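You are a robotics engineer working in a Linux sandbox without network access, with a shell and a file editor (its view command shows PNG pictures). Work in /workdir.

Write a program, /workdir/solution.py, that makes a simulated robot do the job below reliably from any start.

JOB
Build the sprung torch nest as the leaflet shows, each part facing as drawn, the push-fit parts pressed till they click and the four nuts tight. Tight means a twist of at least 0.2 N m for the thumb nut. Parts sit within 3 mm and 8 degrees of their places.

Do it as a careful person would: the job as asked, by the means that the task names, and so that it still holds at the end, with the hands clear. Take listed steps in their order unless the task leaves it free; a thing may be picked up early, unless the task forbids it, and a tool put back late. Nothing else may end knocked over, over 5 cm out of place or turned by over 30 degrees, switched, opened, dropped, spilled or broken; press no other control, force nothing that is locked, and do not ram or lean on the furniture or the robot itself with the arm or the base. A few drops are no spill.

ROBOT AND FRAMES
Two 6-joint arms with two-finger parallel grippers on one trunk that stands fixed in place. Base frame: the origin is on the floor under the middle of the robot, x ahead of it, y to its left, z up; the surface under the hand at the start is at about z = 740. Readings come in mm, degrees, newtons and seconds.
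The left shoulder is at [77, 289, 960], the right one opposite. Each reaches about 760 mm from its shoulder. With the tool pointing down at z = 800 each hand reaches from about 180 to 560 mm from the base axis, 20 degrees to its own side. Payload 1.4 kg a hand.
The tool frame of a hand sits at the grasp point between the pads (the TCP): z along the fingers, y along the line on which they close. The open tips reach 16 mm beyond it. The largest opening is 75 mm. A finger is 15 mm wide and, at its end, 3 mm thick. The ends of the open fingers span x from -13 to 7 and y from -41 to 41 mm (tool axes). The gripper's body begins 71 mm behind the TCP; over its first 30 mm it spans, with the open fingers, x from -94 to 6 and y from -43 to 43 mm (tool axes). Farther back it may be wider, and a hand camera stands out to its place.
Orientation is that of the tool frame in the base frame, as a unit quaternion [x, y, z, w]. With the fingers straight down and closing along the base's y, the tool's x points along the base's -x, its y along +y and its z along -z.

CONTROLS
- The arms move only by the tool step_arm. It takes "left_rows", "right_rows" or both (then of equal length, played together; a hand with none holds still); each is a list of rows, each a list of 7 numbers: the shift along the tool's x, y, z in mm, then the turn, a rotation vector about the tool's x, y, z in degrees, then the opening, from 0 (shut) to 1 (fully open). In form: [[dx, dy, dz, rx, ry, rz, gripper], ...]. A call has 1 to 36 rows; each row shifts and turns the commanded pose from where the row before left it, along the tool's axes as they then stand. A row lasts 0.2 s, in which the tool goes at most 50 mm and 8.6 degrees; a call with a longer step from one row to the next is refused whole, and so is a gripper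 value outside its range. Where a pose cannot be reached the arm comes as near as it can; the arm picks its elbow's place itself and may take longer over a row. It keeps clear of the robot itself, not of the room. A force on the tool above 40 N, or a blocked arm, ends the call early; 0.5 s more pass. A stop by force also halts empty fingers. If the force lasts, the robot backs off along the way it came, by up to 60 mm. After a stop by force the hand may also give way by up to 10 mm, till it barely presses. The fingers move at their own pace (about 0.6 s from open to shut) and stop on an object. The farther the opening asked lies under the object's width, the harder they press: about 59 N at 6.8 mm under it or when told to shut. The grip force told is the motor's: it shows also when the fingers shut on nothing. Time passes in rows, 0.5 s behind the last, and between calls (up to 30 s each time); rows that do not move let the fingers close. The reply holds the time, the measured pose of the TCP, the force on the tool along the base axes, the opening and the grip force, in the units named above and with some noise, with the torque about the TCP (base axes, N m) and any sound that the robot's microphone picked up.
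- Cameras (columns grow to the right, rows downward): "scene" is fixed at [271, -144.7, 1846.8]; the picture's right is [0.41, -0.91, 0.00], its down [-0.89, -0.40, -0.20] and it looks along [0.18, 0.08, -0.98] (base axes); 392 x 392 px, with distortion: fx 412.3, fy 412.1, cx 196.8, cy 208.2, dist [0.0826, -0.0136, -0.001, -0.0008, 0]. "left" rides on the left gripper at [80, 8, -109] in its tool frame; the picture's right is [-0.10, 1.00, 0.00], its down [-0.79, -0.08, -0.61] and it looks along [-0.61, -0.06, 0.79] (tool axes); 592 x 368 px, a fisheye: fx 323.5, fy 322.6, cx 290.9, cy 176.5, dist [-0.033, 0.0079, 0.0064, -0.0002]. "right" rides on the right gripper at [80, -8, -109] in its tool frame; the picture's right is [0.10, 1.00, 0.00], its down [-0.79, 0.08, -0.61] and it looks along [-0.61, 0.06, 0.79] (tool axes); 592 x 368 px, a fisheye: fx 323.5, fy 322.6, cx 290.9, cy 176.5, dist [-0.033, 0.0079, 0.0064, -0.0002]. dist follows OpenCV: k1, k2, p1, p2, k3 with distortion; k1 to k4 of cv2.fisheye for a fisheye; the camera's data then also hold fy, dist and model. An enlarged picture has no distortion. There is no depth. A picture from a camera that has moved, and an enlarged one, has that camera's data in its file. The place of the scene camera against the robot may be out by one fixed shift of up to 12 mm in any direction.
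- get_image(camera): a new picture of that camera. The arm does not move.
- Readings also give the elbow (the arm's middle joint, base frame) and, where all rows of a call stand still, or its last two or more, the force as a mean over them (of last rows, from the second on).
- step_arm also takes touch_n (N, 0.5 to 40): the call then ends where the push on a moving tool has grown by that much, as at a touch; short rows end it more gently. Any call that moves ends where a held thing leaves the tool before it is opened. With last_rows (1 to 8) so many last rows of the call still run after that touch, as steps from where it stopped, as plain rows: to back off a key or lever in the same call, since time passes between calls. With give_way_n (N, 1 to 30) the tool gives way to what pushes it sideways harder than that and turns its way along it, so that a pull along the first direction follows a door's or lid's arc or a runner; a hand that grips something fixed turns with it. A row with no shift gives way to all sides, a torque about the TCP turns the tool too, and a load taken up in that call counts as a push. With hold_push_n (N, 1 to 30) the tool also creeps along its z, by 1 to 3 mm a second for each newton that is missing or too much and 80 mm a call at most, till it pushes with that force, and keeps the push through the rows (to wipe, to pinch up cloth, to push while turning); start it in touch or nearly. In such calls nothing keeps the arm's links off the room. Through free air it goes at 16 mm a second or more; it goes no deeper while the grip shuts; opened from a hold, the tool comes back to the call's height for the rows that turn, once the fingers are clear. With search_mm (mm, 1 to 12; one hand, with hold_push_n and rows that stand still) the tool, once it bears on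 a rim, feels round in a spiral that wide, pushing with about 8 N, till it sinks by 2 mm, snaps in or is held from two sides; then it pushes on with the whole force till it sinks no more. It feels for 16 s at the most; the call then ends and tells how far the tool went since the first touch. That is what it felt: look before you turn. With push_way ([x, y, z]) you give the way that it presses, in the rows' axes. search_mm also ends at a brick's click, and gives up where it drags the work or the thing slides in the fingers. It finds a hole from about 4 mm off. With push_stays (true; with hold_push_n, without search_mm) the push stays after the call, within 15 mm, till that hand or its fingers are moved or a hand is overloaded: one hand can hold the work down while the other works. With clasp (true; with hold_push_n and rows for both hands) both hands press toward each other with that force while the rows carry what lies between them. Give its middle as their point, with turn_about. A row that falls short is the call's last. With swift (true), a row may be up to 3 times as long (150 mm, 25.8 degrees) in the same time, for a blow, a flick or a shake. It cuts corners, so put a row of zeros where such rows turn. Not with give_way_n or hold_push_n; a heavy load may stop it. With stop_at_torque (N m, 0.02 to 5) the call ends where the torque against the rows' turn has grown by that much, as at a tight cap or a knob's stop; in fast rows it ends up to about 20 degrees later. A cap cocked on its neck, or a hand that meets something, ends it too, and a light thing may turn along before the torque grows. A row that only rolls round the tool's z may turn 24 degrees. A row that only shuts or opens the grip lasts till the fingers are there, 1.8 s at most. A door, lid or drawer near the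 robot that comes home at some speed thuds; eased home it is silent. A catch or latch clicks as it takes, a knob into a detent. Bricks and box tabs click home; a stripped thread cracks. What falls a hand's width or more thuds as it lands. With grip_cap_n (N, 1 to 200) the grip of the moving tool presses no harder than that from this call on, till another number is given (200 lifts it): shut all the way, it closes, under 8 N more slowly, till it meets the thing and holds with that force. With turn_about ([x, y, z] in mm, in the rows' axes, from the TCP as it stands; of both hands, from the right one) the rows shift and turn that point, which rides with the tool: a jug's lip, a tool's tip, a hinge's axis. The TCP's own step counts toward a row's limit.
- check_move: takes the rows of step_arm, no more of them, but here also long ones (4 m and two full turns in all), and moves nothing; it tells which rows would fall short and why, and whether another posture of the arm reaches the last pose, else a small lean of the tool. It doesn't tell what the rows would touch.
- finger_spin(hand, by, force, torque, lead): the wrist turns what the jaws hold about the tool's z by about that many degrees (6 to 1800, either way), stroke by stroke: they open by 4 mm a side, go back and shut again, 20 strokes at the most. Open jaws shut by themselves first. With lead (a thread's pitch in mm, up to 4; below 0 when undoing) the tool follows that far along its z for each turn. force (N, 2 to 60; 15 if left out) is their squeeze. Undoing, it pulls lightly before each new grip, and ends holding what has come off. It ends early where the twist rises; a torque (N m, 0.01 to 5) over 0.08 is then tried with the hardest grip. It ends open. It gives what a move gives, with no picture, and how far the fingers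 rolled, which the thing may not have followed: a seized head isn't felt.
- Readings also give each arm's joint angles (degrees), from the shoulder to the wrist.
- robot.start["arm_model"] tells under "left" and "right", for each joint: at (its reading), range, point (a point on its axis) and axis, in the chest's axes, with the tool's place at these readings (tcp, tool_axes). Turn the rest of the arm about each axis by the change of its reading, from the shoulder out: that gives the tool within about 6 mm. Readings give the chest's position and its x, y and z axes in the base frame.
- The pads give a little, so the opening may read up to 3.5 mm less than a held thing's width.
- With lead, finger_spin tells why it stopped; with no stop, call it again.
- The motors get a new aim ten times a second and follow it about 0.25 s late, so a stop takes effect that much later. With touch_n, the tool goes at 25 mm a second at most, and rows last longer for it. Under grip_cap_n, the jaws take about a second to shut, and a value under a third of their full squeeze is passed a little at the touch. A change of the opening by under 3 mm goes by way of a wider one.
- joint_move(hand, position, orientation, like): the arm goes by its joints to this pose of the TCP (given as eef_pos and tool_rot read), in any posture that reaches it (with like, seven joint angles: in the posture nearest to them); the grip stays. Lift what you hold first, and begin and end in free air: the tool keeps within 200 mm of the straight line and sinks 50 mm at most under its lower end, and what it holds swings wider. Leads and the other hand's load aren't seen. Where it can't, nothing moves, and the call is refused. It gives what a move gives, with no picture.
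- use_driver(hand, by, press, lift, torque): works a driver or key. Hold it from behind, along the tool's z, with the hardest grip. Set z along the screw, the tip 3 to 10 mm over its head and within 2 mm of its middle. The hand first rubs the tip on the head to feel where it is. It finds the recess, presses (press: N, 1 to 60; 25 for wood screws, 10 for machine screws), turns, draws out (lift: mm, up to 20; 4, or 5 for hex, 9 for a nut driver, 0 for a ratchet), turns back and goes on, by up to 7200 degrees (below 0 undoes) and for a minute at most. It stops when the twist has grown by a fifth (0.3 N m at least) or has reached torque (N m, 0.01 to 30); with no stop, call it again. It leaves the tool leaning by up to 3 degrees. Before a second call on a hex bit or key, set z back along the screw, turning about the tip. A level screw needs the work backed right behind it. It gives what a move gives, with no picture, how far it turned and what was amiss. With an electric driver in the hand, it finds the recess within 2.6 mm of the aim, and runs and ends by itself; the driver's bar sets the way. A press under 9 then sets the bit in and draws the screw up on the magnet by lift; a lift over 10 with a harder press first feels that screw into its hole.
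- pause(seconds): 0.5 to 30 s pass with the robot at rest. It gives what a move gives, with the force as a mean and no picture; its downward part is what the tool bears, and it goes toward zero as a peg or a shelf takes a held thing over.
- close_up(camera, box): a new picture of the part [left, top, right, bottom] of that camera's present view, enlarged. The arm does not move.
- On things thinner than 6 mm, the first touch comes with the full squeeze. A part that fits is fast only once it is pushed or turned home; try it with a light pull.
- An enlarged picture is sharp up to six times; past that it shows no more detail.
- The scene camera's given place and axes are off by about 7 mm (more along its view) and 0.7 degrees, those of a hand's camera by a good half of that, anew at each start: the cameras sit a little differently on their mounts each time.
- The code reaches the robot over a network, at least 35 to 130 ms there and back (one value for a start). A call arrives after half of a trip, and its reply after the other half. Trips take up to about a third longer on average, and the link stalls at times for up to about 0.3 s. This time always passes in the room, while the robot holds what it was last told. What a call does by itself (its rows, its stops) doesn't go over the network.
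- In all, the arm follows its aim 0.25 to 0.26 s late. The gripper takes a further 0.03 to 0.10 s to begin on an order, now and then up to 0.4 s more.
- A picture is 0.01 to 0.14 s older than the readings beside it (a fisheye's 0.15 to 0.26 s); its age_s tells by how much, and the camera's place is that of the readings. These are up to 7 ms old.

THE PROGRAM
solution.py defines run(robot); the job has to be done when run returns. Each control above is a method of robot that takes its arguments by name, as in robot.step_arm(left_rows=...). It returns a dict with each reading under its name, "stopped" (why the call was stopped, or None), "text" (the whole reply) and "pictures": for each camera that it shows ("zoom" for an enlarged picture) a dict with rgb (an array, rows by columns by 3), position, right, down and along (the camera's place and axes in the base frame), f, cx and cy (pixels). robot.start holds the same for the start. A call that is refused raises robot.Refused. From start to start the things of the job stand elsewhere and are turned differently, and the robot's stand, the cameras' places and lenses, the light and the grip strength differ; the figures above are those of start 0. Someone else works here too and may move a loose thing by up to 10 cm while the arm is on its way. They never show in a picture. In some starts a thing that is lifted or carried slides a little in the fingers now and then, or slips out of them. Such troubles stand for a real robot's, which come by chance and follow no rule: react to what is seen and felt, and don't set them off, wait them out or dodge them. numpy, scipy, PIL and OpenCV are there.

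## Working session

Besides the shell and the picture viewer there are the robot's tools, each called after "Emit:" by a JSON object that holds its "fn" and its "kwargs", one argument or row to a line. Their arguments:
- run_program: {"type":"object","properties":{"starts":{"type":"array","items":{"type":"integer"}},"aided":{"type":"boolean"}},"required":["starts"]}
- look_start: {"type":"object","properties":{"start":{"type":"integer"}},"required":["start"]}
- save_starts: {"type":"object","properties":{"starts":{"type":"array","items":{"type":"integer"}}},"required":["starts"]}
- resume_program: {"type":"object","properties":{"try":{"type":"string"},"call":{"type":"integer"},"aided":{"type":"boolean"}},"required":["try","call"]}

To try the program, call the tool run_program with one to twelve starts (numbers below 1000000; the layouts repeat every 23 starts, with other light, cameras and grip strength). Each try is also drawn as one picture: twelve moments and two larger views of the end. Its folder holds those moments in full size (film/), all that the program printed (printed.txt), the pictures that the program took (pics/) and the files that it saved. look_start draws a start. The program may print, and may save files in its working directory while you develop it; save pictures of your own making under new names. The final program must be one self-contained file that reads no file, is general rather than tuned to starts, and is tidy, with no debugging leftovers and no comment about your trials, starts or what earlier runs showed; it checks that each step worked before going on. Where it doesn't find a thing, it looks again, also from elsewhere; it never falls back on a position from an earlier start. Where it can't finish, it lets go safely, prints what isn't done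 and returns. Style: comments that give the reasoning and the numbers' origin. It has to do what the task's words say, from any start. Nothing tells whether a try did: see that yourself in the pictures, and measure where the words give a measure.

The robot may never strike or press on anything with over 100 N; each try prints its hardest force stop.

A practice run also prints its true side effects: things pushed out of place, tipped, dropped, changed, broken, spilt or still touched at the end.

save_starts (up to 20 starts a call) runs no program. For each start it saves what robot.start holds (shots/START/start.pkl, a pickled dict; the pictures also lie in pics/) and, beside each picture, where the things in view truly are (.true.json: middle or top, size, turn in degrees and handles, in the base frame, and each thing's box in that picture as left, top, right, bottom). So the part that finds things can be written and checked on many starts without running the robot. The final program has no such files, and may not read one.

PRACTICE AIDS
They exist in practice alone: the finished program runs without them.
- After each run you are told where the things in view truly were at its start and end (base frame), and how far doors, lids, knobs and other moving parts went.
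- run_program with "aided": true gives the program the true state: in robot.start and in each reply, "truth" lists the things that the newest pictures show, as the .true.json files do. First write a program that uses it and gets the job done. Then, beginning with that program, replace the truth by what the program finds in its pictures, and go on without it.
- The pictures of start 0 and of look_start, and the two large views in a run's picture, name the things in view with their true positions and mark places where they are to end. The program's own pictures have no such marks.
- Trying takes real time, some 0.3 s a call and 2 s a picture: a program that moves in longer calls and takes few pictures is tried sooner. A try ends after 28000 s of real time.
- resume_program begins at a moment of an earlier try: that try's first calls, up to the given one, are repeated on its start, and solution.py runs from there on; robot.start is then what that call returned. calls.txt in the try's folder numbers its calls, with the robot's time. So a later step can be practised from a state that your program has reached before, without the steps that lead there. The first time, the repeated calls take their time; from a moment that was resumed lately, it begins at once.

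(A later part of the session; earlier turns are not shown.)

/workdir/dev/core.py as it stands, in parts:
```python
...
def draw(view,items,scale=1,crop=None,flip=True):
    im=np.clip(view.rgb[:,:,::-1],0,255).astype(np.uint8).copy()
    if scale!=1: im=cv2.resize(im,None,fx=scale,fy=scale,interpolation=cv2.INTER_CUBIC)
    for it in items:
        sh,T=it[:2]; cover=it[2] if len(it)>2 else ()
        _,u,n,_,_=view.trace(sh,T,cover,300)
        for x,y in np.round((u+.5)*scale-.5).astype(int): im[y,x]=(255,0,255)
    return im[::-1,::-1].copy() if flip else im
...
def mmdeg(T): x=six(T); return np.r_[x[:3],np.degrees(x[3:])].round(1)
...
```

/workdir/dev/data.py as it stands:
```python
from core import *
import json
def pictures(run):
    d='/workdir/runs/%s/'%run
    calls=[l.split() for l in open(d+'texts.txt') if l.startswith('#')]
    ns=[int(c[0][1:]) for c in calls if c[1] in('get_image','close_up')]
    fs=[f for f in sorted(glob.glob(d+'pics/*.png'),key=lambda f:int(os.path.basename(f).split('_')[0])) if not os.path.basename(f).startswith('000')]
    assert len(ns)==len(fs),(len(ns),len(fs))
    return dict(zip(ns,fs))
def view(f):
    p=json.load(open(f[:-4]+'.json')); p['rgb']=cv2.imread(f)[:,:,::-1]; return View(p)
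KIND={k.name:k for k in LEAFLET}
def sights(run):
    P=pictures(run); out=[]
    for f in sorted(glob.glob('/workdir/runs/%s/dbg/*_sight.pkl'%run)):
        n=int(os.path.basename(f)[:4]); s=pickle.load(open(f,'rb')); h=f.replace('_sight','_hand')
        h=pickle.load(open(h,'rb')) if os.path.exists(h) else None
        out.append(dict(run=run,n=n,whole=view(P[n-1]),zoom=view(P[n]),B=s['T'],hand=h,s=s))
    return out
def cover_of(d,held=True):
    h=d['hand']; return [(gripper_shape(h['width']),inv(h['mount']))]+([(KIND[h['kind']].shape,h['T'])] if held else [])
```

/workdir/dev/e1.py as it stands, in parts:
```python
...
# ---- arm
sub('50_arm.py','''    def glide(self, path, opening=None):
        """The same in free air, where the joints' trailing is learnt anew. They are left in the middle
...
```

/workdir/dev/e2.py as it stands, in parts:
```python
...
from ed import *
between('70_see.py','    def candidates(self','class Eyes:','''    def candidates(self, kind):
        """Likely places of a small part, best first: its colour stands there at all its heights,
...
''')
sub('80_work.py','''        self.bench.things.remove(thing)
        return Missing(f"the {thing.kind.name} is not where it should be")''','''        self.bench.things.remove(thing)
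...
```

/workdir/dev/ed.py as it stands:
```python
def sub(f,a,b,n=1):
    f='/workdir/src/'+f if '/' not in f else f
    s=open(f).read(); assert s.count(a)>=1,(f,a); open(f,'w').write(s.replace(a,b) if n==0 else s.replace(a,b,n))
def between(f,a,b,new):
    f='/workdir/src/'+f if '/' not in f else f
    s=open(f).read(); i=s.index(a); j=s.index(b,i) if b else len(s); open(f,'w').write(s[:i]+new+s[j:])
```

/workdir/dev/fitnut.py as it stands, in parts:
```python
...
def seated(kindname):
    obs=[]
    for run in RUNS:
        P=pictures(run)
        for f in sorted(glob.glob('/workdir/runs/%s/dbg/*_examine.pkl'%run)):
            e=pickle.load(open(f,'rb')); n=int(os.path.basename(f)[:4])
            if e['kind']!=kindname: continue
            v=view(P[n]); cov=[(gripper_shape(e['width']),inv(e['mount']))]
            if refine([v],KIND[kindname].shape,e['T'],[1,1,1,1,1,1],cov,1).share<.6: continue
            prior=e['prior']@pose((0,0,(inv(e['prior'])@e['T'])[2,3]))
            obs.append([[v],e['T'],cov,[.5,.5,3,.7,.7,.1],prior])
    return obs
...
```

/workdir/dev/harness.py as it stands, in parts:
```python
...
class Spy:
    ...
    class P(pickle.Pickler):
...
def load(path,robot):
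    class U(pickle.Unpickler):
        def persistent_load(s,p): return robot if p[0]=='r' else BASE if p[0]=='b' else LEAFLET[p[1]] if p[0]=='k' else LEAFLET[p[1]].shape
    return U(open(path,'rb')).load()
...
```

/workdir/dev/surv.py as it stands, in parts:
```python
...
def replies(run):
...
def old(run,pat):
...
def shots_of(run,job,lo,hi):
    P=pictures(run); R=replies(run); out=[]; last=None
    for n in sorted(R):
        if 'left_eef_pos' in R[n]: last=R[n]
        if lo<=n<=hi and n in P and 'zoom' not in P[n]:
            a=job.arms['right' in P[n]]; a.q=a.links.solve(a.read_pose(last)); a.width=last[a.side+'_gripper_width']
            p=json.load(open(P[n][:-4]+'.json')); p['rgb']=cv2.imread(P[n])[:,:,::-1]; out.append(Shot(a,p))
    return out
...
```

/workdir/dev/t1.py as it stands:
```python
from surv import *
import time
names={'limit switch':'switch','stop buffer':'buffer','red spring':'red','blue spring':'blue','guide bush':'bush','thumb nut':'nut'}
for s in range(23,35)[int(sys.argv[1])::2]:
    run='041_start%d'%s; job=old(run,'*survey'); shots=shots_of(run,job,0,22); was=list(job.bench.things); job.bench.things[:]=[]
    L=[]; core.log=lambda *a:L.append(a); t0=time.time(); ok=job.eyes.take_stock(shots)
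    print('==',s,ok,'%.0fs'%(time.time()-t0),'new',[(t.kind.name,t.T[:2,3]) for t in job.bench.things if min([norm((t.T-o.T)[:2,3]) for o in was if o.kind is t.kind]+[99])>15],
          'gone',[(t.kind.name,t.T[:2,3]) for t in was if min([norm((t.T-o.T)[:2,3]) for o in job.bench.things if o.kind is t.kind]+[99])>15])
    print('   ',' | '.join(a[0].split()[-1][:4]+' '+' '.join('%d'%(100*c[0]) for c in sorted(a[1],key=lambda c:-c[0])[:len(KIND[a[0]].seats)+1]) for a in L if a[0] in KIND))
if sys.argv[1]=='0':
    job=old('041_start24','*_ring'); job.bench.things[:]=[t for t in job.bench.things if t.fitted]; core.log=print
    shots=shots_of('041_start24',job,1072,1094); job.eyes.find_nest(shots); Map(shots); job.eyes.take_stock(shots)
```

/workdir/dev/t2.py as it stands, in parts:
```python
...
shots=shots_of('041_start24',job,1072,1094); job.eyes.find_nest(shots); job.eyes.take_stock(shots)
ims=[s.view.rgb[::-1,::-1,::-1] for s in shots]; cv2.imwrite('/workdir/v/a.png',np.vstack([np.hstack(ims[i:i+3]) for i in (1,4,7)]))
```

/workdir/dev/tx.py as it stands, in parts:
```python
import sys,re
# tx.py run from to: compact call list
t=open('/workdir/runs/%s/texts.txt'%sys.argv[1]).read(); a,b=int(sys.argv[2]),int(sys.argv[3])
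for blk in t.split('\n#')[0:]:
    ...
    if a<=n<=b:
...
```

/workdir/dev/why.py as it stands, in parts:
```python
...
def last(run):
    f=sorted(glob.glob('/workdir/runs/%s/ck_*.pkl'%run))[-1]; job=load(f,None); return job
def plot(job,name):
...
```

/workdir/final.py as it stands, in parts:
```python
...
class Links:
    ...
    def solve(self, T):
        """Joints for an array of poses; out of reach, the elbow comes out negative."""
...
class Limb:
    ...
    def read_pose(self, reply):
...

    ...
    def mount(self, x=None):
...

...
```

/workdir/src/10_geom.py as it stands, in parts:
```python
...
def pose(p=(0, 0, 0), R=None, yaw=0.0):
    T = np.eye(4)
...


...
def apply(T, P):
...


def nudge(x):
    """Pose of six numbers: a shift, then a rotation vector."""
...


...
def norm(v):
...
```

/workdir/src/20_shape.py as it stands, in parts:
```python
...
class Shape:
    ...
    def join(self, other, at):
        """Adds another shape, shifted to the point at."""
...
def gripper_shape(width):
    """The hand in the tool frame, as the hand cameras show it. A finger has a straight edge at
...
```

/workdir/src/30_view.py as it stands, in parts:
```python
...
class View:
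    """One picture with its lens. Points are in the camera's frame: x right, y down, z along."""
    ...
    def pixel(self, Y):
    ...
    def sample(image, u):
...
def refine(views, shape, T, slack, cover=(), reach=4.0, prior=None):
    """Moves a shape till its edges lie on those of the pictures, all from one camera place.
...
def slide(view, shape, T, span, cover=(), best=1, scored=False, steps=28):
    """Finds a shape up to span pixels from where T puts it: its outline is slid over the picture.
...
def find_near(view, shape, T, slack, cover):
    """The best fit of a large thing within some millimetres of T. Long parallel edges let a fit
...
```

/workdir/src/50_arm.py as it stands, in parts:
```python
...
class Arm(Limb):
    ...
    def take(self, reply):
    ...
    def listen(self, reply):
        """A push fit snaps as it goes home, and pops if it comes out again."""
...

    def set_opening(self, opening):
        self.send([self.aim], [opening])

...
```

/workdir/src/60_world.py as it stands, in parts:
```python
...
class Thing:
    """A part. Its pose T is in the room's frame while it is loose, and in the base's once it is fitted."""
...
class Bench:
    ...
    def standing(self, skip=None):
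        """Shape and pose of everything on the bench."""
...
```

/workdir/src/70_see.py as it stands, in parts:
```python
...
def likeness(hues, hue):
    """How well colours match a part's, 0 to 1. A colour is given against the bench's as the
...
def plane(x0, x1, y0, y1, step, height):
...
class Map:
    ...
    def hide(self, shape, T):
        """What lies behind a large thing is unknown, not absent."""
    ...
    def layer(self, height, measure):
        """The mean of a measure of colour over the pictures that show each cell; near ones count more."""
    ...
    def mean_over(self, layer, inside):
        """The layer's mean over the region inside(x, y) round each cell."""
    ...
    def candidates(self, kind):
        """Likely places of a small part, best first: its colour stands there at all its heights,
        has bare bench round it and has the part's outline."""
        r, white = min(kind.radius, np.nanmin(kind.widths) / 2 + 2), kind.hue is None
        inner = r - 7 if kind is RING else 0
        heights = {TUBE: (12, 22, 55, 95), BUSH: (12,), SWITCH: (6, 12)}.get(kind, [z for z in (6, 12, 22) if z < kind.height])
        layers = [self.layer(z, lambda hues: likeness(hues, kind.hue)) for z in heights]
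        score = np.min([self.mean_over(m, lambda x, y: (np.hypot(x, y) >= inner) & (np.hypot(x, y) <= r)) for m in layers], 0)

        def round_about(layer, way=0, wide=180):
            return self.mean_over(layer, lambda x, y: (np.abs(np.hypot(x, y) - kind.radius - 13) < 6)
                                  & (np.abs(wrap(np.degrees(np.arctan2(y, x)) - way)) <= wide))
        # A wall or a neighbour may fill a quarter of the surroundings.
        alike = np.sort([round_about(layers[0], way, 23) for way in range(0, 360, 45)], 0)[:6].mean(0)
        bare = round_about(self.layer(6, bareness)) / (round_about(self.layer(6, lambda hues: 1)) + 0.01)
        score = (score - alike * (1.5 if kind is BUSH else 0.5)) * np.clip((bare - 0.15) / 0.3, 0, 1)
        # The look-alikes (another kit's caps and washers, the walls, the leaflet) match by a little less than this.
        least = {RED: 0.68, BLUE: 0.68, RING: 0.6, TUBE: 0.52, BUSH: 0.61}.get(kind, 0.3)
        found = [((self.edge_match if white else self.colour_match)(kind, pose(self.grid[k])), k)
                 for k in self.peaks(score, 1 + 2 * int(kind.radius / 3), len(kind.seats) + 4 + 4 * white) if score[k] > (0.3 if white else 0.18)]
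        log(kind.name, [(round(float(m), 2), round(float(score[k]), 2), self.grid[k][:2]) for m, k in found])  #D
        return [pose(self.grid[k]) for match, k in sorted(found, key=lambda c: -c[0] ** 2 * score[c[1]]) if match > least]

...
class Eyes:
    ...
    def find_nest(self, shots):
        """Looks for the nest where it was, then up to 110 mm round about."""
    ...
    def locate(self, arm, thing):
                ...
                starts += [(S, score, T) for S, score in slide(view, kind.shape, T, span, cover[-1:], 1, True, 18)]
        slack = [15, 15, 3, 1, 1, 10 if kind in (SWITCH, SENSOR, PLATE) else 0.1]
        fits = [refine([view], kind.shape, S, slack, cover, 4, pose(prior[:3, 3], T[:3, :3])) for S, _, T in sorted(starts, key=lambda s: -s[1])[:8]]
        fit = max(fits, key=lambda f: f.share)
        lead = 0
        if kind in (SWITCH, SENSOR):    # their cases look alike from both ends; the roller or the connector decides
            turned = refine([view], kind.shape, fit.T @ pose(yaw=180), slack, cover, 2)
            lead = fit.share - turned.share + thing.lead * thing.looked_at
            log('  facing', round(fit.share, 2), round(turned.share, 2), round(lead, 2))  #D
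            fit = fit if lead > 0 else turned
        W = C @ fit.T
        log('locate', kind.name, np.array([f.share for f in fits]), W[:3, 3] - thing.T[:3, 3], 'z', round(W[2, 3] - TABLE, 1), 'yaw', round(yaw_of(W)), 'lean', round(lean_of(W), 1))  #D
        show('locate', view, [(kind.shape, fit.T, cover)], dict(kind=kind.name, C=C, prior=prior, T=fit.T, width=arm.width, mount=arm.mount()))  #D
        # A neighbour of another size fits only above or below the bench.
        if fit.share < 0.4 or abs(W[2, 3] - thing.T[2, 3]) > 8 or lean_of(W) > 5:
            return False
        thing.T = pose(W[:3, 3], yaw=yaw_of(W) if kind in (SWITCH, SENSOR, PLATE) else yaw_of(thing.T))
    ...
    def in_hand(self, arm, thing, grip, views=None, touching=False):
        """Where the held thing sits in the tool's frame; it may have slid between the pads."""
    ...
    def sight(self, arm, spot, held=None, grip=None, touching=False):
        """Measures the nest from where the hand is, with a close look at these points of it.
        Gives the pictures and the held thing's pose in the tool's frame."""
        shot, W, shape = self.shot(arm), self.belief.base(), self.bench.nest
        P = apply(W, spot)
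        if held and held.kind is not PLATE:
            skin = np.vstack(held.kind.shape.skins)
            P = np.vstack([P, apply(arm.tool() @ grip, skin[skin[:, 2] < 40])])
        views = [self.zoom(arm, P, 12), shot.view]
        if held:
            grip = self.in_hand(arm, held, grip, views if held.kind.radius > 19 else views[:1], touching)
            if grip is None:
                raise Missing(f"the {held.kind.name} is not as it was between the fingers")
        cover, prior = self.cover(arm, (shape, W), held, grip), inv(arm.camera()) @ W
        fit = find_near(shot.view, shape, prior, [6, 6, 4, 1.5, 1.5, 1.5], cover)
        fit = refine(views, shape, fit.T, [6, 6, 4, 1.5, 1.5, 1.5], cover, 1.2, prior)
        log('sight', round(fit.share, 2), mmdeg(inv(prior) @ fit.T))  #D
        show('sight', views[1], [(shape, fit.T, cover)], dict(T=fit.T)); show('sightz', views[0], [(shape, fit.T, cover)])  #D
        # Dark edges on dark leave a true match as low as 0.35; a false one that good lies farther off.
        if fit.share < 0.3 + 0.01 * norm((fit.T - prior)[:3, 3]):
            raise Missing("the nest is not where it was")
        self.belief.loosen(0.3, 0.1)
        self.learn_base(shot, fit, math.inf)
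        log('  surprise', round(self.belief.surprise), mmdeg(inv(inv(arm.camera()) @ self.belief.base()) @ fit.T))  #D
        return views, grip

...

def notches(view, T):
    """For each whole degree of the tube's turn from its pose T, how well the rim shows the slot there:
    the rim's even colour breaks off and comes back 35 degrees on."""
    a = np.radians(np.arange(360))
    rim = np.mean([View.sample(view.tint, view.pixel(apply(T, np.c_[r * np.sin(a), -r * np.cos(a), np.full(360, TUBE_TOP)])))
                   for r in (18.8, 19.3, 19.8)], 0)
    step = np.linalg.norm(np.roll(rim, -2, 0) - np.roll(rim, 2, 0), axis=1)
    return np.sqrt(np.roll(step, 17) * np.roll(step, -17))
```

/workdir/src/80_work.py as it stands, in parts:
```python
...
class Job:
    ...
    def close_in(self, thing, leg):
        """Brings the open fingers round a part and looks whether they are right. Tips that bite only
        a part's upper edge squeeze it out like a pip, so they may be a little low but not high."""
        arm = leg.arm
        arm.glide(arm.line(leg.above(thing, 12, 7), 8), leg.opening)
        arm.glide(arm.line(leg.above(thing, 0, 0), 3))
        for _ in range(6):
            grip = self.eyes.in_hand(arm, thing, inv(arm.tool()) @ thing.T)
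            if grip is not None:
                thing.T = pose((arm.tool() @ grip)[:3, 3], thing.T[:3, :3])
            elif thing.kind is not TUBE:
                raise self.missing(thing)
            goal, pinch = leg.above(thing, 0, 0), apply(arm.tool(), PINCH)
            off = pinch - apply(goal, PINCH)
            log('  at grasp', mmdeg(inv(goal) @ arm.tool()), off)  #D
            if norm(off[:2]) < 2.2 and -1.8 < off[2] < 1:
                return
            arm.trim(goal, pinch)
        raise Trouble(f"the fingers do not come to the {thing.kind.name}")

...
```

```bash
cd /workdir/dev; cat > t3.py <<'E'
# richer nest: redo the nest fit and the nut fit on the stored nut pictures
from surv import *
core.log=lambda *a:None
for run in sys.argv[1:]:
    cks=sorted(glob.glob('/workdir/runs/%s/ck_*.pkl'%run)); P=pictures(run); jobs={}; out=[]
    for f in sorted(glob.glob('/workdir/runs/%s/dbg/*_examine.pkl'%run)):
        n=int(os.path.basename(f)[:4]); e=pickle.load(open(f,'rb'))
        if e['kind']!='thumb nut': continue
        ck=[c for c in cks if int(os.path.basename(c)[3:7])<n][-1]
        if ck not in jobs: jobs[ck]=old(run,os.path.basename(ck)[3:7])
        b=jobs[ck].bench; B=pickle.load(open(f.replace('_examine','_sight'),'rb'))['T']
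        S=inv(B)@e['prior']; post=min(POSTS,key=lambda p:norm(S[:2,3]-p)); S=pose((*post,S[2,3]))
        views=[view(P[n]),view(P[n-1])]; g=[(gripper_shape(e['width']),inv(e['mount']))]
        cover=g+[(t.kind.shape,B@t.T) for t in b.things if t.fitted and t not in b.members]+[(NUT.shape,B@S)]
        fit=find_near(views[1],b.nest,B,[6,6,4,1.5,1.5,1.5],cover); fit=refine(views,b.nest,fit.T,[6,6,4,1.5,1.5,1.5],cover,1.2,B)
        prior=fit.T@S; cv=g+[(b.nest,fit.T)]
        nf=max((refine(views[:1],NUT.shape,prior@pose(UP*z),[.4,.4,4,1,1,.1],cv,2.5,prior) for z in (0,-2,2,4,6.5)),key=lambda f:f.share)
        o=(inv(fit.T)@nf.T)[:3,3]; o0=(inv(B)@e['T'])[:3,3]
        out.append('%d:%.2f/%.2f a%.1f z%.1f(%.1f)'%(n,fit.share,nf.share,norm(o[:2]-post),o[2],o0[2]))
    print(run,' '.join(out))
E
(python3 t3.py 041_start25 041_start28 041_start24 > /tmp/a0 2>&1 & python3 t3.py 041_start31 041_start27 > /tmp/a1 2>&1; wait); cat /tmp/a0 /tmp/a1 | cut -c1-1300
```

```text
041_start25 463:0.48/0.96 a0.6 z71.3(70.6) 466:0.47/0.91 a0.6 z71.5(71.0) 489:0.59/0.91 a0.3 z69.3(69.3) 512:0.65/0.91 a0.5 z67.5(67.8) 535:0.45/0.94 a0.2 z66.6(64.8) 579:0.57/0.86 a0.4 z64.1(63.4)
041_start28 344:0.57/0.86 a0.4 z70.5(71.2) 348:0.49/0.94 a0.6 z72.4(72.0) 371:0.70/0.96 a0.1 z69.2(69.2) 394:0.71/0.95 a0.1 z67.4(67.4) 417:0.73/0.98 a0.1 z65.7(65.6) 464:0.73/0.98 a0.3 z64.0(63.7) 486:0.69/0.97 a0.1 z63.3(63.3) 505:0.62/0.86 a0.3 z71.4(70.5) 508:0.66/0.98 a0.1 z71.0(70.3) 531:0.80/0.94 a0.1 z69.1(69.1) 554:0.76/0.93 a0.1 z67.2(67.3) 577:0.74/0.93 a0.0 z65.2(65.3) 626:0.62/0.93 a0.3 z63.6(63.8) 644:0.76/0.89 a0.2 z71.2(70.3) 647:0.56/0.98 a0.6 z72.2(72.4) 670:0.56/0.99 a0.1 z69.0(69.4) 693:0.54/0.95 a0.3 z67.1(67.4) 716:0.57/0.98 a0.4 z65.4(65.4) 765:0.77/0.96 a0.1 z63.5(63.5) 786:0.50/0.95 a0.3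 z72.0(72.8) 790:0.60/0.90 a0.3 z71.7(71.9) 813:0.47/0.46 a0.1 z68.2(68.2)
041_start24 342:0.62/0.85 a0.1 z70.8(70.5) 345:0.68/0.98 a0.3 z71.2(71.7) 368:0.73/0.90 a0.0 z69.0(69.5) 391:0.72/0.92 a0.2 z67.2(67.0) 414:0.67/0.91 a0.3 z65.3(65.5) 463:0.44/0.97 a0.5 z63.8(63.0) 483:0.55/0.88 a0.4 z71.3(70.9) 486:0.65/0.97 a0.2 z70.4(70.7) 509:0.73/0.94 a0.3 z68.9(69.4) 532:0.73/0.95 a0.3 z67.1(67.4) 555:0.66/0.95 a0.3 z65.0(65.8) 595:0.57/0.95 a0.3 z63.5(63.8) 613:0.74/0.92 a0.2 z71.1(70.8) 616:0.65/0.98 a0.4 z71.3(71.0) 639:0.61/0.91 a0.5 z69.5(69.4) 662:0.64/0.93 a0.3 z67.5(67.3) 685:0.61/0.94 a0.5 z65.8(65.6) 732:0.63/0.95 a0.4 z64.1(63.7) 745:0.73/0.93 a0.1 z64.0(64.0) 763:0.74/0.92 a0.2 z71.1(71.1) 766:0.53/0.92 a0.6 z71.7(71.3) 789:0.69/0.87 a0.3 z69.8(69.7) 812:0.70/0.92 a0.5 z68.5(68.4) 835:0.71/0.91 a0.3 z67.0(66.9) 858:0.76/0.91 a0.3 z65.6(65.6) 893:0.74/0.89 a0.5 z64.4(64.2) 916:0.71/0.90 a0.2 z63.7(63.5)
041_start31 351:0.68/0.94 a0.4 z70.9(70.9) 354:0.42/0.98 a0.5 z73.2(73.4) 377:0.73/0.98 a0.3 z68.9(69.5) 400:0.76/0.98 a0.3 z67.1(67.8) 423:0.77/0.96 a0.4 z64.9(65.7) 459:0.69/0.94 a0.3 z63.6(63.7) 477:0.50/0.86 a0.7 z71.3(70.5) 480:0.55/0.99 a1.1 z73.5(73.5) 503:0.73/0.94 a0.3 z68.9(69.3) 526:0.70/0.93 a0.3 z67.0(67.0) 549:0.65/0.93 a0.4 z65.0(65.2) 594:0.69/0.92 a0.1 z64.1(64.3) 614:0.81/0.97 a0.1 z71.3(71.3) 617:0.65/0.98 a0.3 z71.1(71.8) 640:0.44/0.43 a0.6 z71.9(72.1)
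041_start27 360:0.71/0.93 a0.4 z71.2(70.8) 364:0.76/0.90 a0.2 z70.8(70.6) 387:0.69/0.91 a0.2 z69.3(69.3) 410:0.66/0.94 a0.2 z67.6(67.6) 433:0.71/0.96 a0.2 z65.9(65.9) 470:0.67/0.95 a0.3 z64.4(64.3) 507:0.58/0.88 a0.6 z63.7(63.7) 528:0.68/0.91 a0.3 z71.1(70.8) 531:0.73/0.93 a0.3 z70.8(70.7) 554:0.76/0.96 a0.2 z69.0(69.0) 577:0.78/0.95 a0.3 z67.1(67.1) 600:0.73/0.97 a0.2 z65.1(65.1) 658:0.62/0.94 a0.3 z63.7(63.9) 678:0.76/0.92 a0.2 z71.2(71.3) 681:0.56/0.95 a0.2 z71.1(71.8) 704:0.62/0.94 a0.2 z69.5(69.6) 727:0.70/0.94 a0.3 z67.5(67.4) 750:0.53/0.95 a0.2 z65.6(65.9) 789:0.69/0.96 a0.4 z64.0(63.9) 810:0.57/0.95 a0.4 z63.8(63.2) 830:0.72/0.88 a0.2 z71.2(71.3) 834:0.54/0.90 a0.2 z71.8(72.5) 857:0.52/0.93 a0.4 z70.6(69.1) 880:0.41/0.91 a0.6 z70.3(70.4) 903:0.60/0.42 a0.2 z66.7(66.7) 926:0.52/0.93 a0.3 z66.1(66.1) 954:0.65/0.91 a0.3 z64.8(64.9) 997:0.34/0.57 a0.1 z64.1(65.0) 1008:0.67/0.88 a0.4 z63.6(63.5)
```

```bash
cd /workdir/dev; cat > t4.py <<'E'
from surv import *
core.log=lambda *a:None
ims=[]
for run,n in (('041_start31',640),('041_start28',813),('041_start27',997),('041_start27',903)):
    cks=sorted(glob.glob('/workdir/runs/%s/ck_*.pkl'%run)); P=pictures(run); f='/workdir/runs/%s/dbg/%04d_examine.pkl'%(run,n)
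    e=pickle.load(open(f,'rb')); ck=[c for c in cks if int(os.path.basename(c)[3:7])<n][-1]
    b=old(run,os.path.basename(ck)[3:7]).bench; B=pickle.load(open(f.replace('_examine','_sight'),'rb'))['T']
    S=inv(B)@e['prior']; post=min(POSTS,key=lambda p:norm(S[:2,3]-p)); S=pose((*post,S[2,3]))
    views=[view(P[n]),view(P[n-1])]; g=[(gripper_shape(e['width']),inv(e['mount']))]
    cover=g+[(t.kind.shape,B@t.T) for t in b.things if t.fitted and t not in b.members]+[(NUT.shape,B@S)]
    sl=[6,6,4,1.5,1.5,1.5]; rng=np.random.default_rng(0); fs=[]
    for k in range(30):
        T=B@nudge(np.r_[rng.normal(0,2,3),rng.normal(0,.012,3)])*1.0
        f1=refine(views[1:],b.nest,T,sl,cover,(10,4,2)[k%3],B); f2=refine(views,b.nest,f1.T,sl,cover,1.2,B); f3=refine(views,b.nest,f1.T,sl,cover,3,B); fs.append((f1,f2,f3,k%3))
    fs.sort(key=lambda f:-f[2].share); print(run,n,[(f[3],round(f[0].share,2),round(f[1].share,2),round(f[2].share,2)) for f in fs[::3]],mmdeg(inv(B)@fs[0][2].T))
    T=fs[0][2].T; ims.append(np.hstack([draw(views[1],[(b.nest,T,cover)],1.61)[:592],draw(views[0],[(b.nest,T,cover)])]))
cv2.imwrite('/workdir/v/a.png',cv2.resize(np.vstack(ims[:3]),None,fx=.9,fy=.9))
job=old('041_start24','*_ring'); job.bench.things[:]=[t for t in job.bench.things if t.fitted]
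shots=shots_of('041_start24',job,1072,1094); job.eyes.find_nest(shots); c=Map(shots)
for sh,T in job.bench.standing(): c.hide(sh,T)
k=(int((447-200)/4),int((-75+540)/4))
for z in (12,22,55,95): print(z,c.mean_over(c.layer(z,lambda h:likeness(h,None)),lambda x,y:np.hypot(x,y)<21)[k[0]-4:k[0]+5:2,k[1]-4:k[1]+5:2].max(),[v[k].round(2) for v,w in c.layers[z] if w[k]>0])
E
python3 t4.py | cut -c1-600
```

```text
041_start31 640 [(0, 0.73, 0.43, 0.42), (1, 0.73, 0.43, 0.42), (0, 0.73, 0.44, 0.41), (2, 0.69, 0.43, 0.41), (0, 0.73, 0.44, 0.41), (2, 0.72, 0.44, 0.41), (2, 0.23, 0.28, 0.39), (1, 0.39, 0.31, 0.35), (1, 0.37, 0.24, 0.28), (1, 0.28, 0.2, 0.24)] [ 0.7  2.1  0.9  0.1  0.3 -1.2]
041_start28 813 [(0, 0.5, 0.61, 0.68), (0, 0.51, 0.47, 0.67), (0, 0.3, 0.33, 0.33), (0, 0.34, 0.3, 0.3), (2, 0.26, 0.22, 0.27), (2, 0.3, 0.23, 0.26), (0, 0.28, 0.22, 0.24), (1, 0.29, 0.24, 0.23), (2, 0.25, 0.21, 0.21), (2, 0.2, 0.17, 0.17)] [-0.9  1.  -2.2 -0.1  1.3  0.3]
041_start27 997 [(1, 0.28, 0.24, 0.48), (0, 0.61, 0.33, 0.44), (0, 0.59, 0.34, 0.44), (0, 0.36, 0.29, 0.29), (0, 0.45, 0.28, 0.28), (2, 0.23, 0.21, 0.25), (1, 0.17, 0.17, 0.22), (0, 0.2, 0.25, 0.21), (2, 0.19, 0.21, 0.19), (1, 0.16, 0.16, 0.17)] [-0.1  0.5  1.1  0.2  0.1 -0.1]
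041_start27 903 [(0, 0.52, 0.57, 0.6), (0, 0.7, 0.46, 0.6), (1, 0.41, 0.33, 0.59), (1, 0.45, 0.35, 0.57), (1, 0.3, 0.28, 0.33), (1, 0.32, 0.24, 0.24), (2, 0.29, 0.23, 0.22), (1, 0.19, 0.2, 0.22), (2, 0.17, 0.15, 0.21), (1, 0.16, 0.18, 0.17)] [ 0.   0.3  0.   0.1 -0.  -0. ]
12 0.89011514 [array([0.06, 0.03, 0.2 ], dtype=float32), array([0.07, 0.03, 0.29], dtype=float32), array([0.06, 0.02, 0.17], dtype=float32), array([0.07, 0.03, 0.22], dtype=float32), array([ 0.06,  0.02, -0.05], dtype=float32), array([ 0.06,  0.01, -0.03], dtype=float32), array([0.06, 0.02, 0.17], dtype=float32)]
22 0.91709846 [array([0.07, 0.03, 0.27], dtype=float32), array([0.07, 0.03, 0.33], dtype=float32), array([0.06, 0.02, 0.19], dtype=float32), array([0.08, 0.04, 0.31], dtype=float32), array([ 0.06,  0.02, -0.03], dtype=float32), array([ 0.06,  0.01, -0.05], dtype=float32), array([0.06, 0.03, 0.2 ], dtype=float32)]
55 0.82704324 [array([0.06, 0.02, 0.16], dtype=float32), array([0.08, 0.04, 0.4 ], dtype=float32), array([0.08, 0.04, 0.39], dtype=float32), array([ 0.06,  0.01, -0.07], dtype=float32), array([ 0.05,  0.  , -0.13], dtype=float32), array([ 0.08,  0.04, -0.24], dtype=float32)]
95 0.49248376 [array([0.08, 0.03, 0.25], dtype=float32), array([0.06, 0.01, 0.04], dtype=float32), array([0.1 , 0.05, 0.38], dtype=float32), array([ 0.08,  0.02, -0.76], dtype=float32), array([ 0.06,  0.01, -0.22], dtype=float32), array([ 0.1 ,  0.05, -0.6 ], dtype=float32)]
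```

View /workdir/v/a.png

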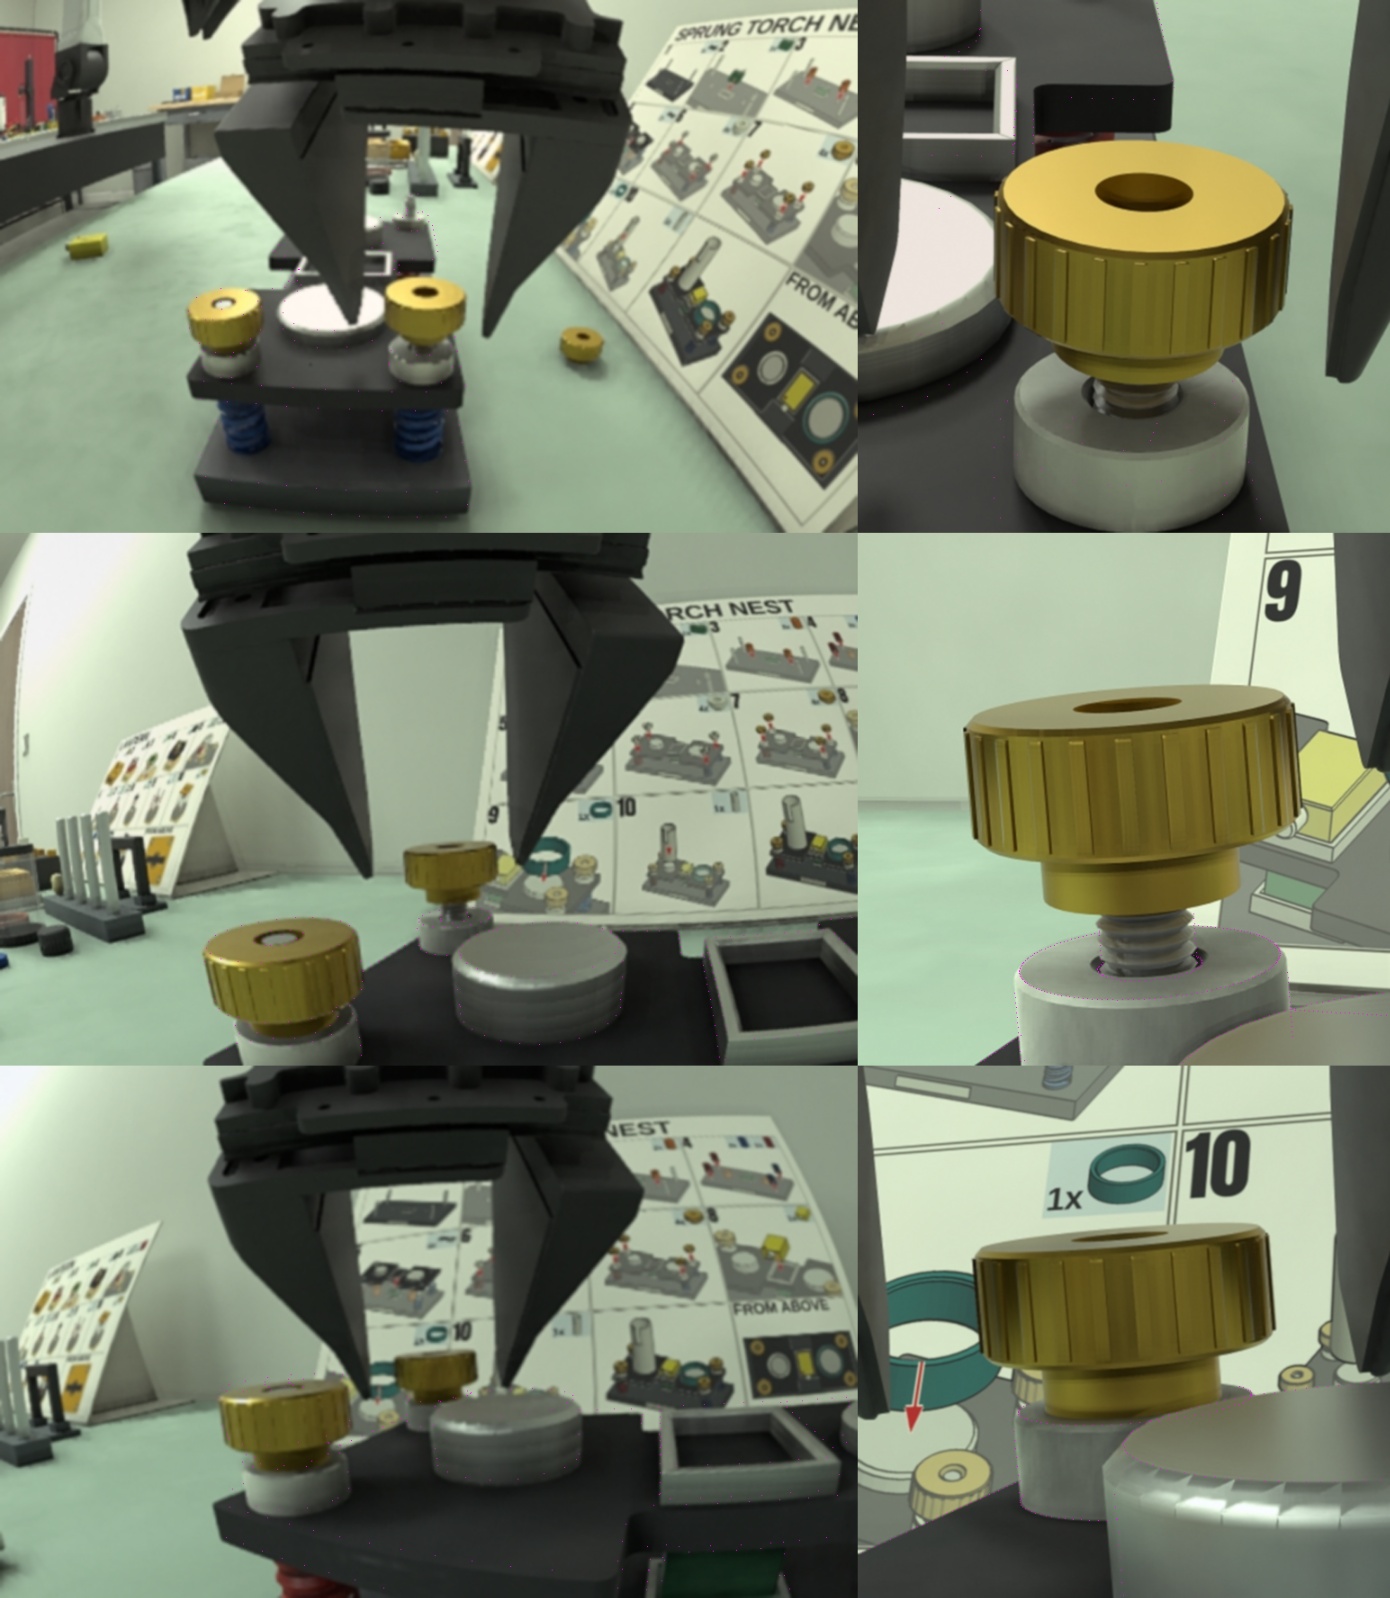

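```bash
cd /workdir/dev; cat > t5.py <<'E'
from surv import *
for run in ('041_start31','041_start28','041_start27'):
    P=pictures(run); out=[]
    for f in sorted(glob.glob('/workdir/runs/%s/dbg/*_sight.pkl'%run)):
        n=int(os.path.basename(f)[:4]); a,b=(json.load(open(P[k][:-4]+'.json')) for k in (n-1,n))
        d=norm(np.array(a['position'])-b['position'])
        out.append((d,n,a.get('age_s'),b.get('age_s')))
    out.sort(); print(run,np.percentile([o[0] for o in out],[50,90]),[(round(o[0],1),*o[1:]) for o in out[-6:]],[o for o in out if o[1] in(640,813,997,903)])
print(b)
E
python3 t5.py; cd ..; python3 dev/tx.py 041_start31 634 641 | grep -v "^\["; grep -A16 "^#639" runs/041_start31/texts.txt | cut -c1-400 | head -12
```

```text
041_start31 [0.   0.23] [(0.5, 875, 0.194, 0.201), (0.6, 133, 0.205, 0.202), (0.6, 459, 0.189, 0.196), (0.7, 225, 0.205, 0.179), (0.8, 480, 0.178, 0.195), (0.9, 936, 0.18, 0.187)] [(0.0, 640, 0.206, 0.18), (0.0, 997, 0.184, 0.191)]
041_start28 [0.1  0.53] [(0.6, 111, 0.2, 0.224), (0.7, 813, 0.215, 0.195), (0.7, 152, 0.249, 0.229), (1.0, 776, 0.226, 0.249), (1.3, 780, 0.246, 0.237), (1.4, 223, 0.226, 0.25)] [(0.6708203932499496, 813, 0.215, 0.195)]
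041_start27 [0.1  0.37] [(0.4, 672, 0.197, 0.201), (0.4, 138, 0.24, 0.243), (0.4, 318, 0.187, 0.201), (0.5, 727, 0.184, 0.197), (0.7, 522, 0.179, 0.193), (0.8, 145, 0.247, 0.251)] [(0.10000000000000142, 903, 0.23, 0.234), (0.10000000000002274, 997, 0.231, 0.234)]
{'position': [477.0, -112.9, 918.9], 'right': [-0.7374, 0.6739, -0.0429], 'down': [0.1823, 0.2597, 0.9484], 'along': [0.6503, 0.6915, -0.3144], 'f': 599.0, 'cx': 330.6, 'cy': 408.5, 'age_s': 0.196}
634 r 1 [584.2, -192.4, 840.0] F [-3.3, 0.8, -0.3] M [-0.02, -0.03, 0.01] w 24.6
635 r 19 [583.5, -180.6, 836.8] F [-8.5, -3.9, 2.6] M [-0.23, 0.47, 0.1] w 24.3
636 r 1 [584.3, -181.7, 837.8] F [-4.8, -1.5, -0.1] M [-0.02, 0.13, -0.06] w 24.3
637 r 1 [584.5, -181.4, 838.1] F [1.5, 1.2, 0.1] M [-0.01, 0.04, 0.03] w 41.4
638 r 22 [581.4, -193.7, 833.3] F [9.5, 0.2, -0.4] M [-0.04, 0.03, 0.01] w 41.4
641 r 1 [581.0, -193.1, 832.7] F [2.6, 0.3, -0.2] M [-0.02, 0.03, -0.04] w 41.4
#639 get_image {'camera': 'right'}
taken
#640 close_up {'camera': 'right', 'box': [248, 107, 348, 207]}
5.76 times; it has an f, cx and cy of its own
#641 step_arm {'right_rows': 1}
time: 1297.8
left_eef_pos: [305.7, 268.5, 988.0]
left_tool_rot: [-0.015, 0.998, -0.01, 0.053]
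left_wrist_force: [0.2, 0.0, 0.2]
left_moment: [0.01, 0.02, 0.03]
left_gripper_width: 42.0
left_finger_force: 0.1
```

```bash
cd /workdir; python3 - <<'E'
import sys; sys.path.insert(0,'/workdir/dev')
from ed import *
sub('70_see.py','TUBE: (12, 22, 55, 95)','TUBE: (12, 22, 45, 70)')
sub('70_see.py','len(kind.seats) + 4 + 4 * white)','len(kind.seats) + 4 + 7 * white)')
sub('70_see.py','''        shot, W, shape = self.shot(arm), self''','''        arm.rest()
        shot, W, shape = self.shot(arm), self''')
sub('70_see.py','''        fit = refine(views, shape, fit.T, [6, 6, 4, 1.5, 1.5, 1.5], cover, 1.2, prior)
''','''        fit = max((refine(views, shape, fit.T, [6, 6, 4, 1.5, 1.5, 1.5], cover, reach, prior) for reach in (1.2, 3)), key=lambda f: f.share)
''')
sub('50_arm.py','''    def set_opening(self''','''    def rest(self):
        """Lets the arm settle before a look, as a picture may be a quarter of a second old."""
        self.take(self.listen(self.robot.pause(seconds=0.5)))

    def set_opening(self''')
sub('80_work.py','''        for _ in range(6):
            grip = self.eyes.in_hand''','''        for _ in range(6):
            arm.rest()
            grip = self.eyes.in_hand''')
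E
cd dev; cat > t6.py <<'E'
from surv import *
# tube that slid; facing margins
run='041_start24'; P=pictures(run); job=old(run,'*_ring'); arm=job.arms[1]; R=replies(run)
for n in (994,1000,1049,1066):
    h=pickle.load(open('/workdir/runs/%s/dbg/%04d_hand.pkl'%(run,n),'rb')); last=[R[k] for k in range(n) if k in R and 'left_eef_pos' in R[k]][-1]
    arm.q=arm.links.solve(arm.read_pose(last)); arm.width=h['width']
    g=job.eyes.in_hand(arm,Thing(TUBE,None),arm.mount()@h['prior'],[view(P[n])]+([view(P[n-1])] if n-1 in P else []))
for f in sorted(glob.glob('/workdir/runs/041_start*/dbg/*_locate.pkl')):
    e=pickle.load(open(f,'rb'))
    if e['kind'] not in('sensor','limit switch'): continue
    run=f.split('/')[3]; n=int(os.path.basename(f)[:4]); v=view(pictures(run)[n]); k=KIND[e['kind']]; cv=[(gripper_shape(e['width']),inv(e['mount']))]
    a,b=(refine([v],k.shape,e['T']@pose(yaw=y),[15,15,3,1,1,10],cv,2).share for y in (0,180))
    eye=inv(e['T'])[:3,3]
    print('%s:%d %s %.2f/%.2f el%.0f az%.0f;'%(run[-2:],n,k.name[:2],a,b,math.degrees(math.asin(eye[2]/norm(eye))),math.degrees(math.atan2(eye[1],eye[0]))),end=' ')
E
(python3 t1.py 0 > /tmp/a0 2>&1 & python3 t6.py > /tmp/a1 2>&1; wait); cat /tmp/a0 | cut -c1-200; cat /tmp/a1
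```

```text
== 23 False 13s new [] gone [('thumb nut', array([ 472., -344.]))]
    tube 78 44 | ring 86 | sens 64 | swit 53 | buff 74 74 | spri 95 94 | spri 88 81 62 | nut 64 57 43 | bush 79 78 75 63 51
== 25 True 11s new [] gone []
    tube 66 41 | ring 86 | sens 43 | swit 41 | buff 75 74 | spri 96 94 | spri 88 71 61 | nut 69 61 56 44 | bush 81 77 75 71 49
== 27 True 10s new [] gone []
    tube 65 47 | ring 84 | sens 57 | swit 57 | buff 75 69 | spri 95 94 | spri 90 87 59 | nut 68 68 63 57 | bush 84 84 82 80 52
== 29 True 8s new [] gone []
    tube 80 47 | ring 89 | sens 67 | swit 39 | buff 84 79 | spri 95 94 | spri 89 76 62 | nut 73 70 65 53 | bush 89 88 80 80 52
== 31 True 8s new [] gone []
    tube 67 43 | ring 87 | sens 43 | swit 42 | buff 79 76 | spri 95 93 53 | spri 87 76 48 | nut 78 73 62 54 34 | bush 87 84 80 77 52
== 33 True 7s new [] gone []
    tube 62 39 | ring 85 | sens 76 | swit 40 | buff 79 69 | spri 96 94 | spri 88 83 54 | nut 71 70 69 68 | bush 88 86 83 78 51
nest 0.65 [ 2.3 -0.2  0.8 -0.4 -0.2 -0.1]
tube [(0.53, 0.63, array([448., -80.])), (0.2, 0.62, array([ 816., -476.])), (0.43, 0.53, array([736., -92.])), (0.43, 0.51, array([732., -16.])), (0.23, 0.45, array([ 760., -480.])), (0.24, 0.43, arr
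stock [('plate', array([0., 0.])), ('limit switch', array([0., 0.])), ('stop buffer', array([-52.,   0.])), ('stop buffer', array([52.,  0.])), ('red spring', array([-86., -34.])), ('red spring', arra
[0 0s r7 c9] in hand tube 0.38 [ 3.5 -3.5 -1.4  0.7 -1.7  0. ]
[0 0s r13 c15] in hand tube 0.39 [ 0.1 -0.3  0.4  0.1  0.1  0. ]
[0 0s r18 c19] in hand tube 0.55 [ -2.8   4.4 -14.9   1.2   1.    0. ]
[0 0s r19 c20] in hand tube 0.77 [-0.2 -0.3 -0.3  0.  -0.1  0. ]
23:50 li 0.59/0.43 el44 az45; 23:52 li 0.83/0.61 el56 az94; 23:62 li 0.93/0.73 el42 az-177; 24:24 li 0.72/0.51 el33 az96; 24:26 li 0.87/0.56 el54 az84; 24:39 li 0.84/0.56 el39 az-88; 24:918 se 0.80/0.71 el41 az-152; 24:920 se 0.77/0.72 el23 az-176; 24:932 se 0.81/0.61 el46 az-87; 25:37 se 0.83/0.78 el23 az-3; 25:39 se 0.62/0.57 el19 az-1; 25:96 se 0.83/0.77 el23 az1; 25:98 se 0.61/0.53 el17 az1; 25:138 li 0.60/0.41 el16 az-153; 25:140 li 0.66/0.44 el16 az-163; 25:153 li 0.83/0.51 el37 az-93; 26:63 li 0.80/0.57 el40 az148; 26:65 li 0.87/0.66 el61 az-174; 27:38 li 0.83/0.60 el37 az145; 27:40 li 0.87/0.73 el54 az179; 27:50 li 0.77/0.50 el37 az-87; 27:1010 se 0.58/0.50 el35 az95; 27:1012 se 0.90/0.61 el40 az89; 27:1023 se 0.80/0.73 el36 az-90; 28:24 se 0.73/0.64 el26 az-20; 28:27 se 0.80/0.76 el28 az-96; 28:41 li 0.82/0.60 el29 az-113; 28:43 li 0.78/0.54 el26 az-89; 28:53 li 0.80/0.58 el45 az-85; 29:25 se 0.84/0.81 el20 az-173; 29:28 se 0.82/0.79 el23 az83; 29:31 se 0.66/0.65 el14 az-173; 29:34 se 0.76/0.73 el23 az-94; 29:42 se 0.75/0.72 el19 az-173; 29:71 se 0.78/0.74 el28 az-113; 29:73 se 0.73/0.74 el18 az-89; 29:86 li 0.81/0.58 el34 az-148; 29:88 li 0.90/0.70 el28 az173; 29:99 li 0.80/0.56 el37 az-84; 30:23 li 0.94/0.71 el46 az11; 30:25 li 0.84/0.62 el52 az5; 31:24 li 0.83/0.58 el41 az124; 31:27 li 0.83/0.61 el52 az80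; 31:38 li 0.71/0.52 el46 az-84; 32:43 li 0.85/0.59 el38 az-152; 32:45 li 0.87/0.57 el38 az-84; 33:37 li 0.31/0.29 el48 az4; 33:88 li 0.34/0.10 el40 az178; 34:60 li 0.79/0.58 el38 az-15; 34:62 li 0.77/0.55 el34 az-95; 
```

```bash
cd /workdir; python3 - <<'E'
import sys; sys.path.insert(0,'/workdir/dev')
from ed import *
sub('70_see.py','''            log('  facing',''','''            lead += lamp(view, fit.T) - lamp(view, turned.T) if kind is SENSOR else 0
            log('  facing',''')
sub('70_see.py','''def notches(view, T):''','''def lamp(view, T):
    """How red the sensor's yellow top is where its pose T puts the lamp, beside the connector's end."""
    rgb = View.sample(view.rgb, view.pixel(apply(T, plane(-11.5, -6, -17.5, -12, 0.5, 17.2 - TABLE))))
    return np.percentile((rgb[..., 0] - rgb[..., 1]) / (rgb[..., 0] + rgb[..., 1] + 16), 90)


def notches(view, T):''')
E
cd dev; cat > t6.py <<'E'
from surv import *
for f in sorted(glob.glob('/workdir/runs/04*_start*/dbg/*_locate.pkl')):
    e=pickle.load(open(f,'rb'))
    if e['kind'] not in('sensor',): continue
    run=f.split('/')[3]; n=int(os.path.basename(f)[:4]); v=view(pictures(run)[n])
    print('%s:%d %.2f/%.2f;'%(run[-2:],n,lamp(v,e['T']),lamp(v,e['T']@pose(yaw=180))),end=' ')
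print()
run='041_start24'; P=pictures(run); ims=[]
for n in (994,1049):
    h=pickle.load(open('/workdir/runs/%s/dbg/%04d_hand.pkl'%(run,n),'rb')); views=[view(P[n])]+([view(P[n-1])] if n-1 in P else [])
    cv=[(gripper_shape(h['width']),inv(h['mount']))]; pr=h['prior']
    for sl in (.5,3):
      fs=[]
      for d in (0,6,12,18,24):
        m=pr@pose(-UP*d); f=max([refine(views,TUBE.shape,S,[3,3,3,sl,sl,.5],cv,r,m) for S in [m]+slide(views[0],TUBE.shape,m,9*views[0].focal[0]/View.BARE,cv,2,steps=14) for r in (2,6)],key=lambda f:f.share)
        print(n,sl,d,round(f.share,2),mmdeg(inv(pr)@f.T)); fs.append(f)
    f=max(fs,key=lambda f:f.share); ims+=[draw(v,[(TUBE.shape,f.T,cv)]) for v in views]
cv2.imwrite('/workdir/v/a.png',np.hstack([np.pad(i,((0,592-i.shape[0]),(0,0),(0,0))) for i in ims]))
E
python3 t6.py
```

```text
24:918 0.40/-0.02; 24:920 0.24/-0.03; 24:932 0.17/-0.03; 25:37 0.22/-0.01; 25:39 0.19/-0.01; 25:96 0.21/-0.01; 25:98 0.17/-0.01; 27:1010 0.34/-0.01; 27:1012 0.35/-0.01; 27:1023 0.15/-0.02; 28:24 0.28/-0.00; 28:27 0.36/-0.01; 29:25 0.28/-0.02; 29:28 -0.01/0.30; 29:31 0.17/-0.02; 29:34 0.30/-0.01; 29:42 0.31/-0.02; 29:71 0.31/-0.01; 29:73 0.29/-0.01; 
994 0.5 0 0.38 [ 3.5 -3.5 -1.4  0.7 -1.7  0. ]
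994 0.5 6 0.37 [ 2.2 -0.3 -6.2  0.7 -1.7 -0. ]
994 0.5 12 0.36 [ -0.8   3.3 -11.8   0.5   0.3   0. ]
994 0.5 18 0.42 [ -0.8   7.3 -17.4   1.   -1.6  -0. ]
994 0.5 24 0.33 [  0.5   4.8 -22.6   1.2  -1.5   0. ]
994 3 0 0.36 [ 2.9 -1.7 -5.2 -2.8 -3.4  0. ]
994 3 6 0.41 [ 2.   0.6 -8.3 -1.8 -3.  -0. ]
994 3 12 0.37 [ -0.9   5.  -13.4   2.9   0.5   0. ]
994 3 18 0.54 [ -1.    7.4 -16.2   5.2   0.4  -0. ]
994 3 24 0.34 [  0.6   4.6 -22.1   1.6  -1.4   0. ]
1049 0.5 0 0.32 [-0.2 -1.1  0.3 -0.4  0.4 -0. ]
1049 0.5 6 0.28 [-0.8  0.3 -6.4 -0.   0.3  0. ]
1049 0.5 12 0.44 [ -0.8   0.2 -13.6   0.6   0.6   0. ]
1049 0.5 18 0.61 [ -3.5   5.9 -15.3   1.4   1.1   0. ]
1049 0.5 24 0.18 [ -0.8  -0.3 -24.   -0.1   0.5  -0. ]
1049 3 0 0.33 [-0.2 -1.2  0.1 -0.8  0.2  0. ]
1049 3 6 0.28 [-0.8  0.3 -6.4 -0.   0.4  0. ]
1049 3 12 0.49 [ -1.9   2.7 -14.3   1.    0.9  -0. ]
1049 3 18 0.64 [ -4.    6.9 -15.6   1.6   1.2  -0. ]
1049 3 24 0.18 [ -4.6   0.  -26.2   0.8   1.5  -0. ]
```

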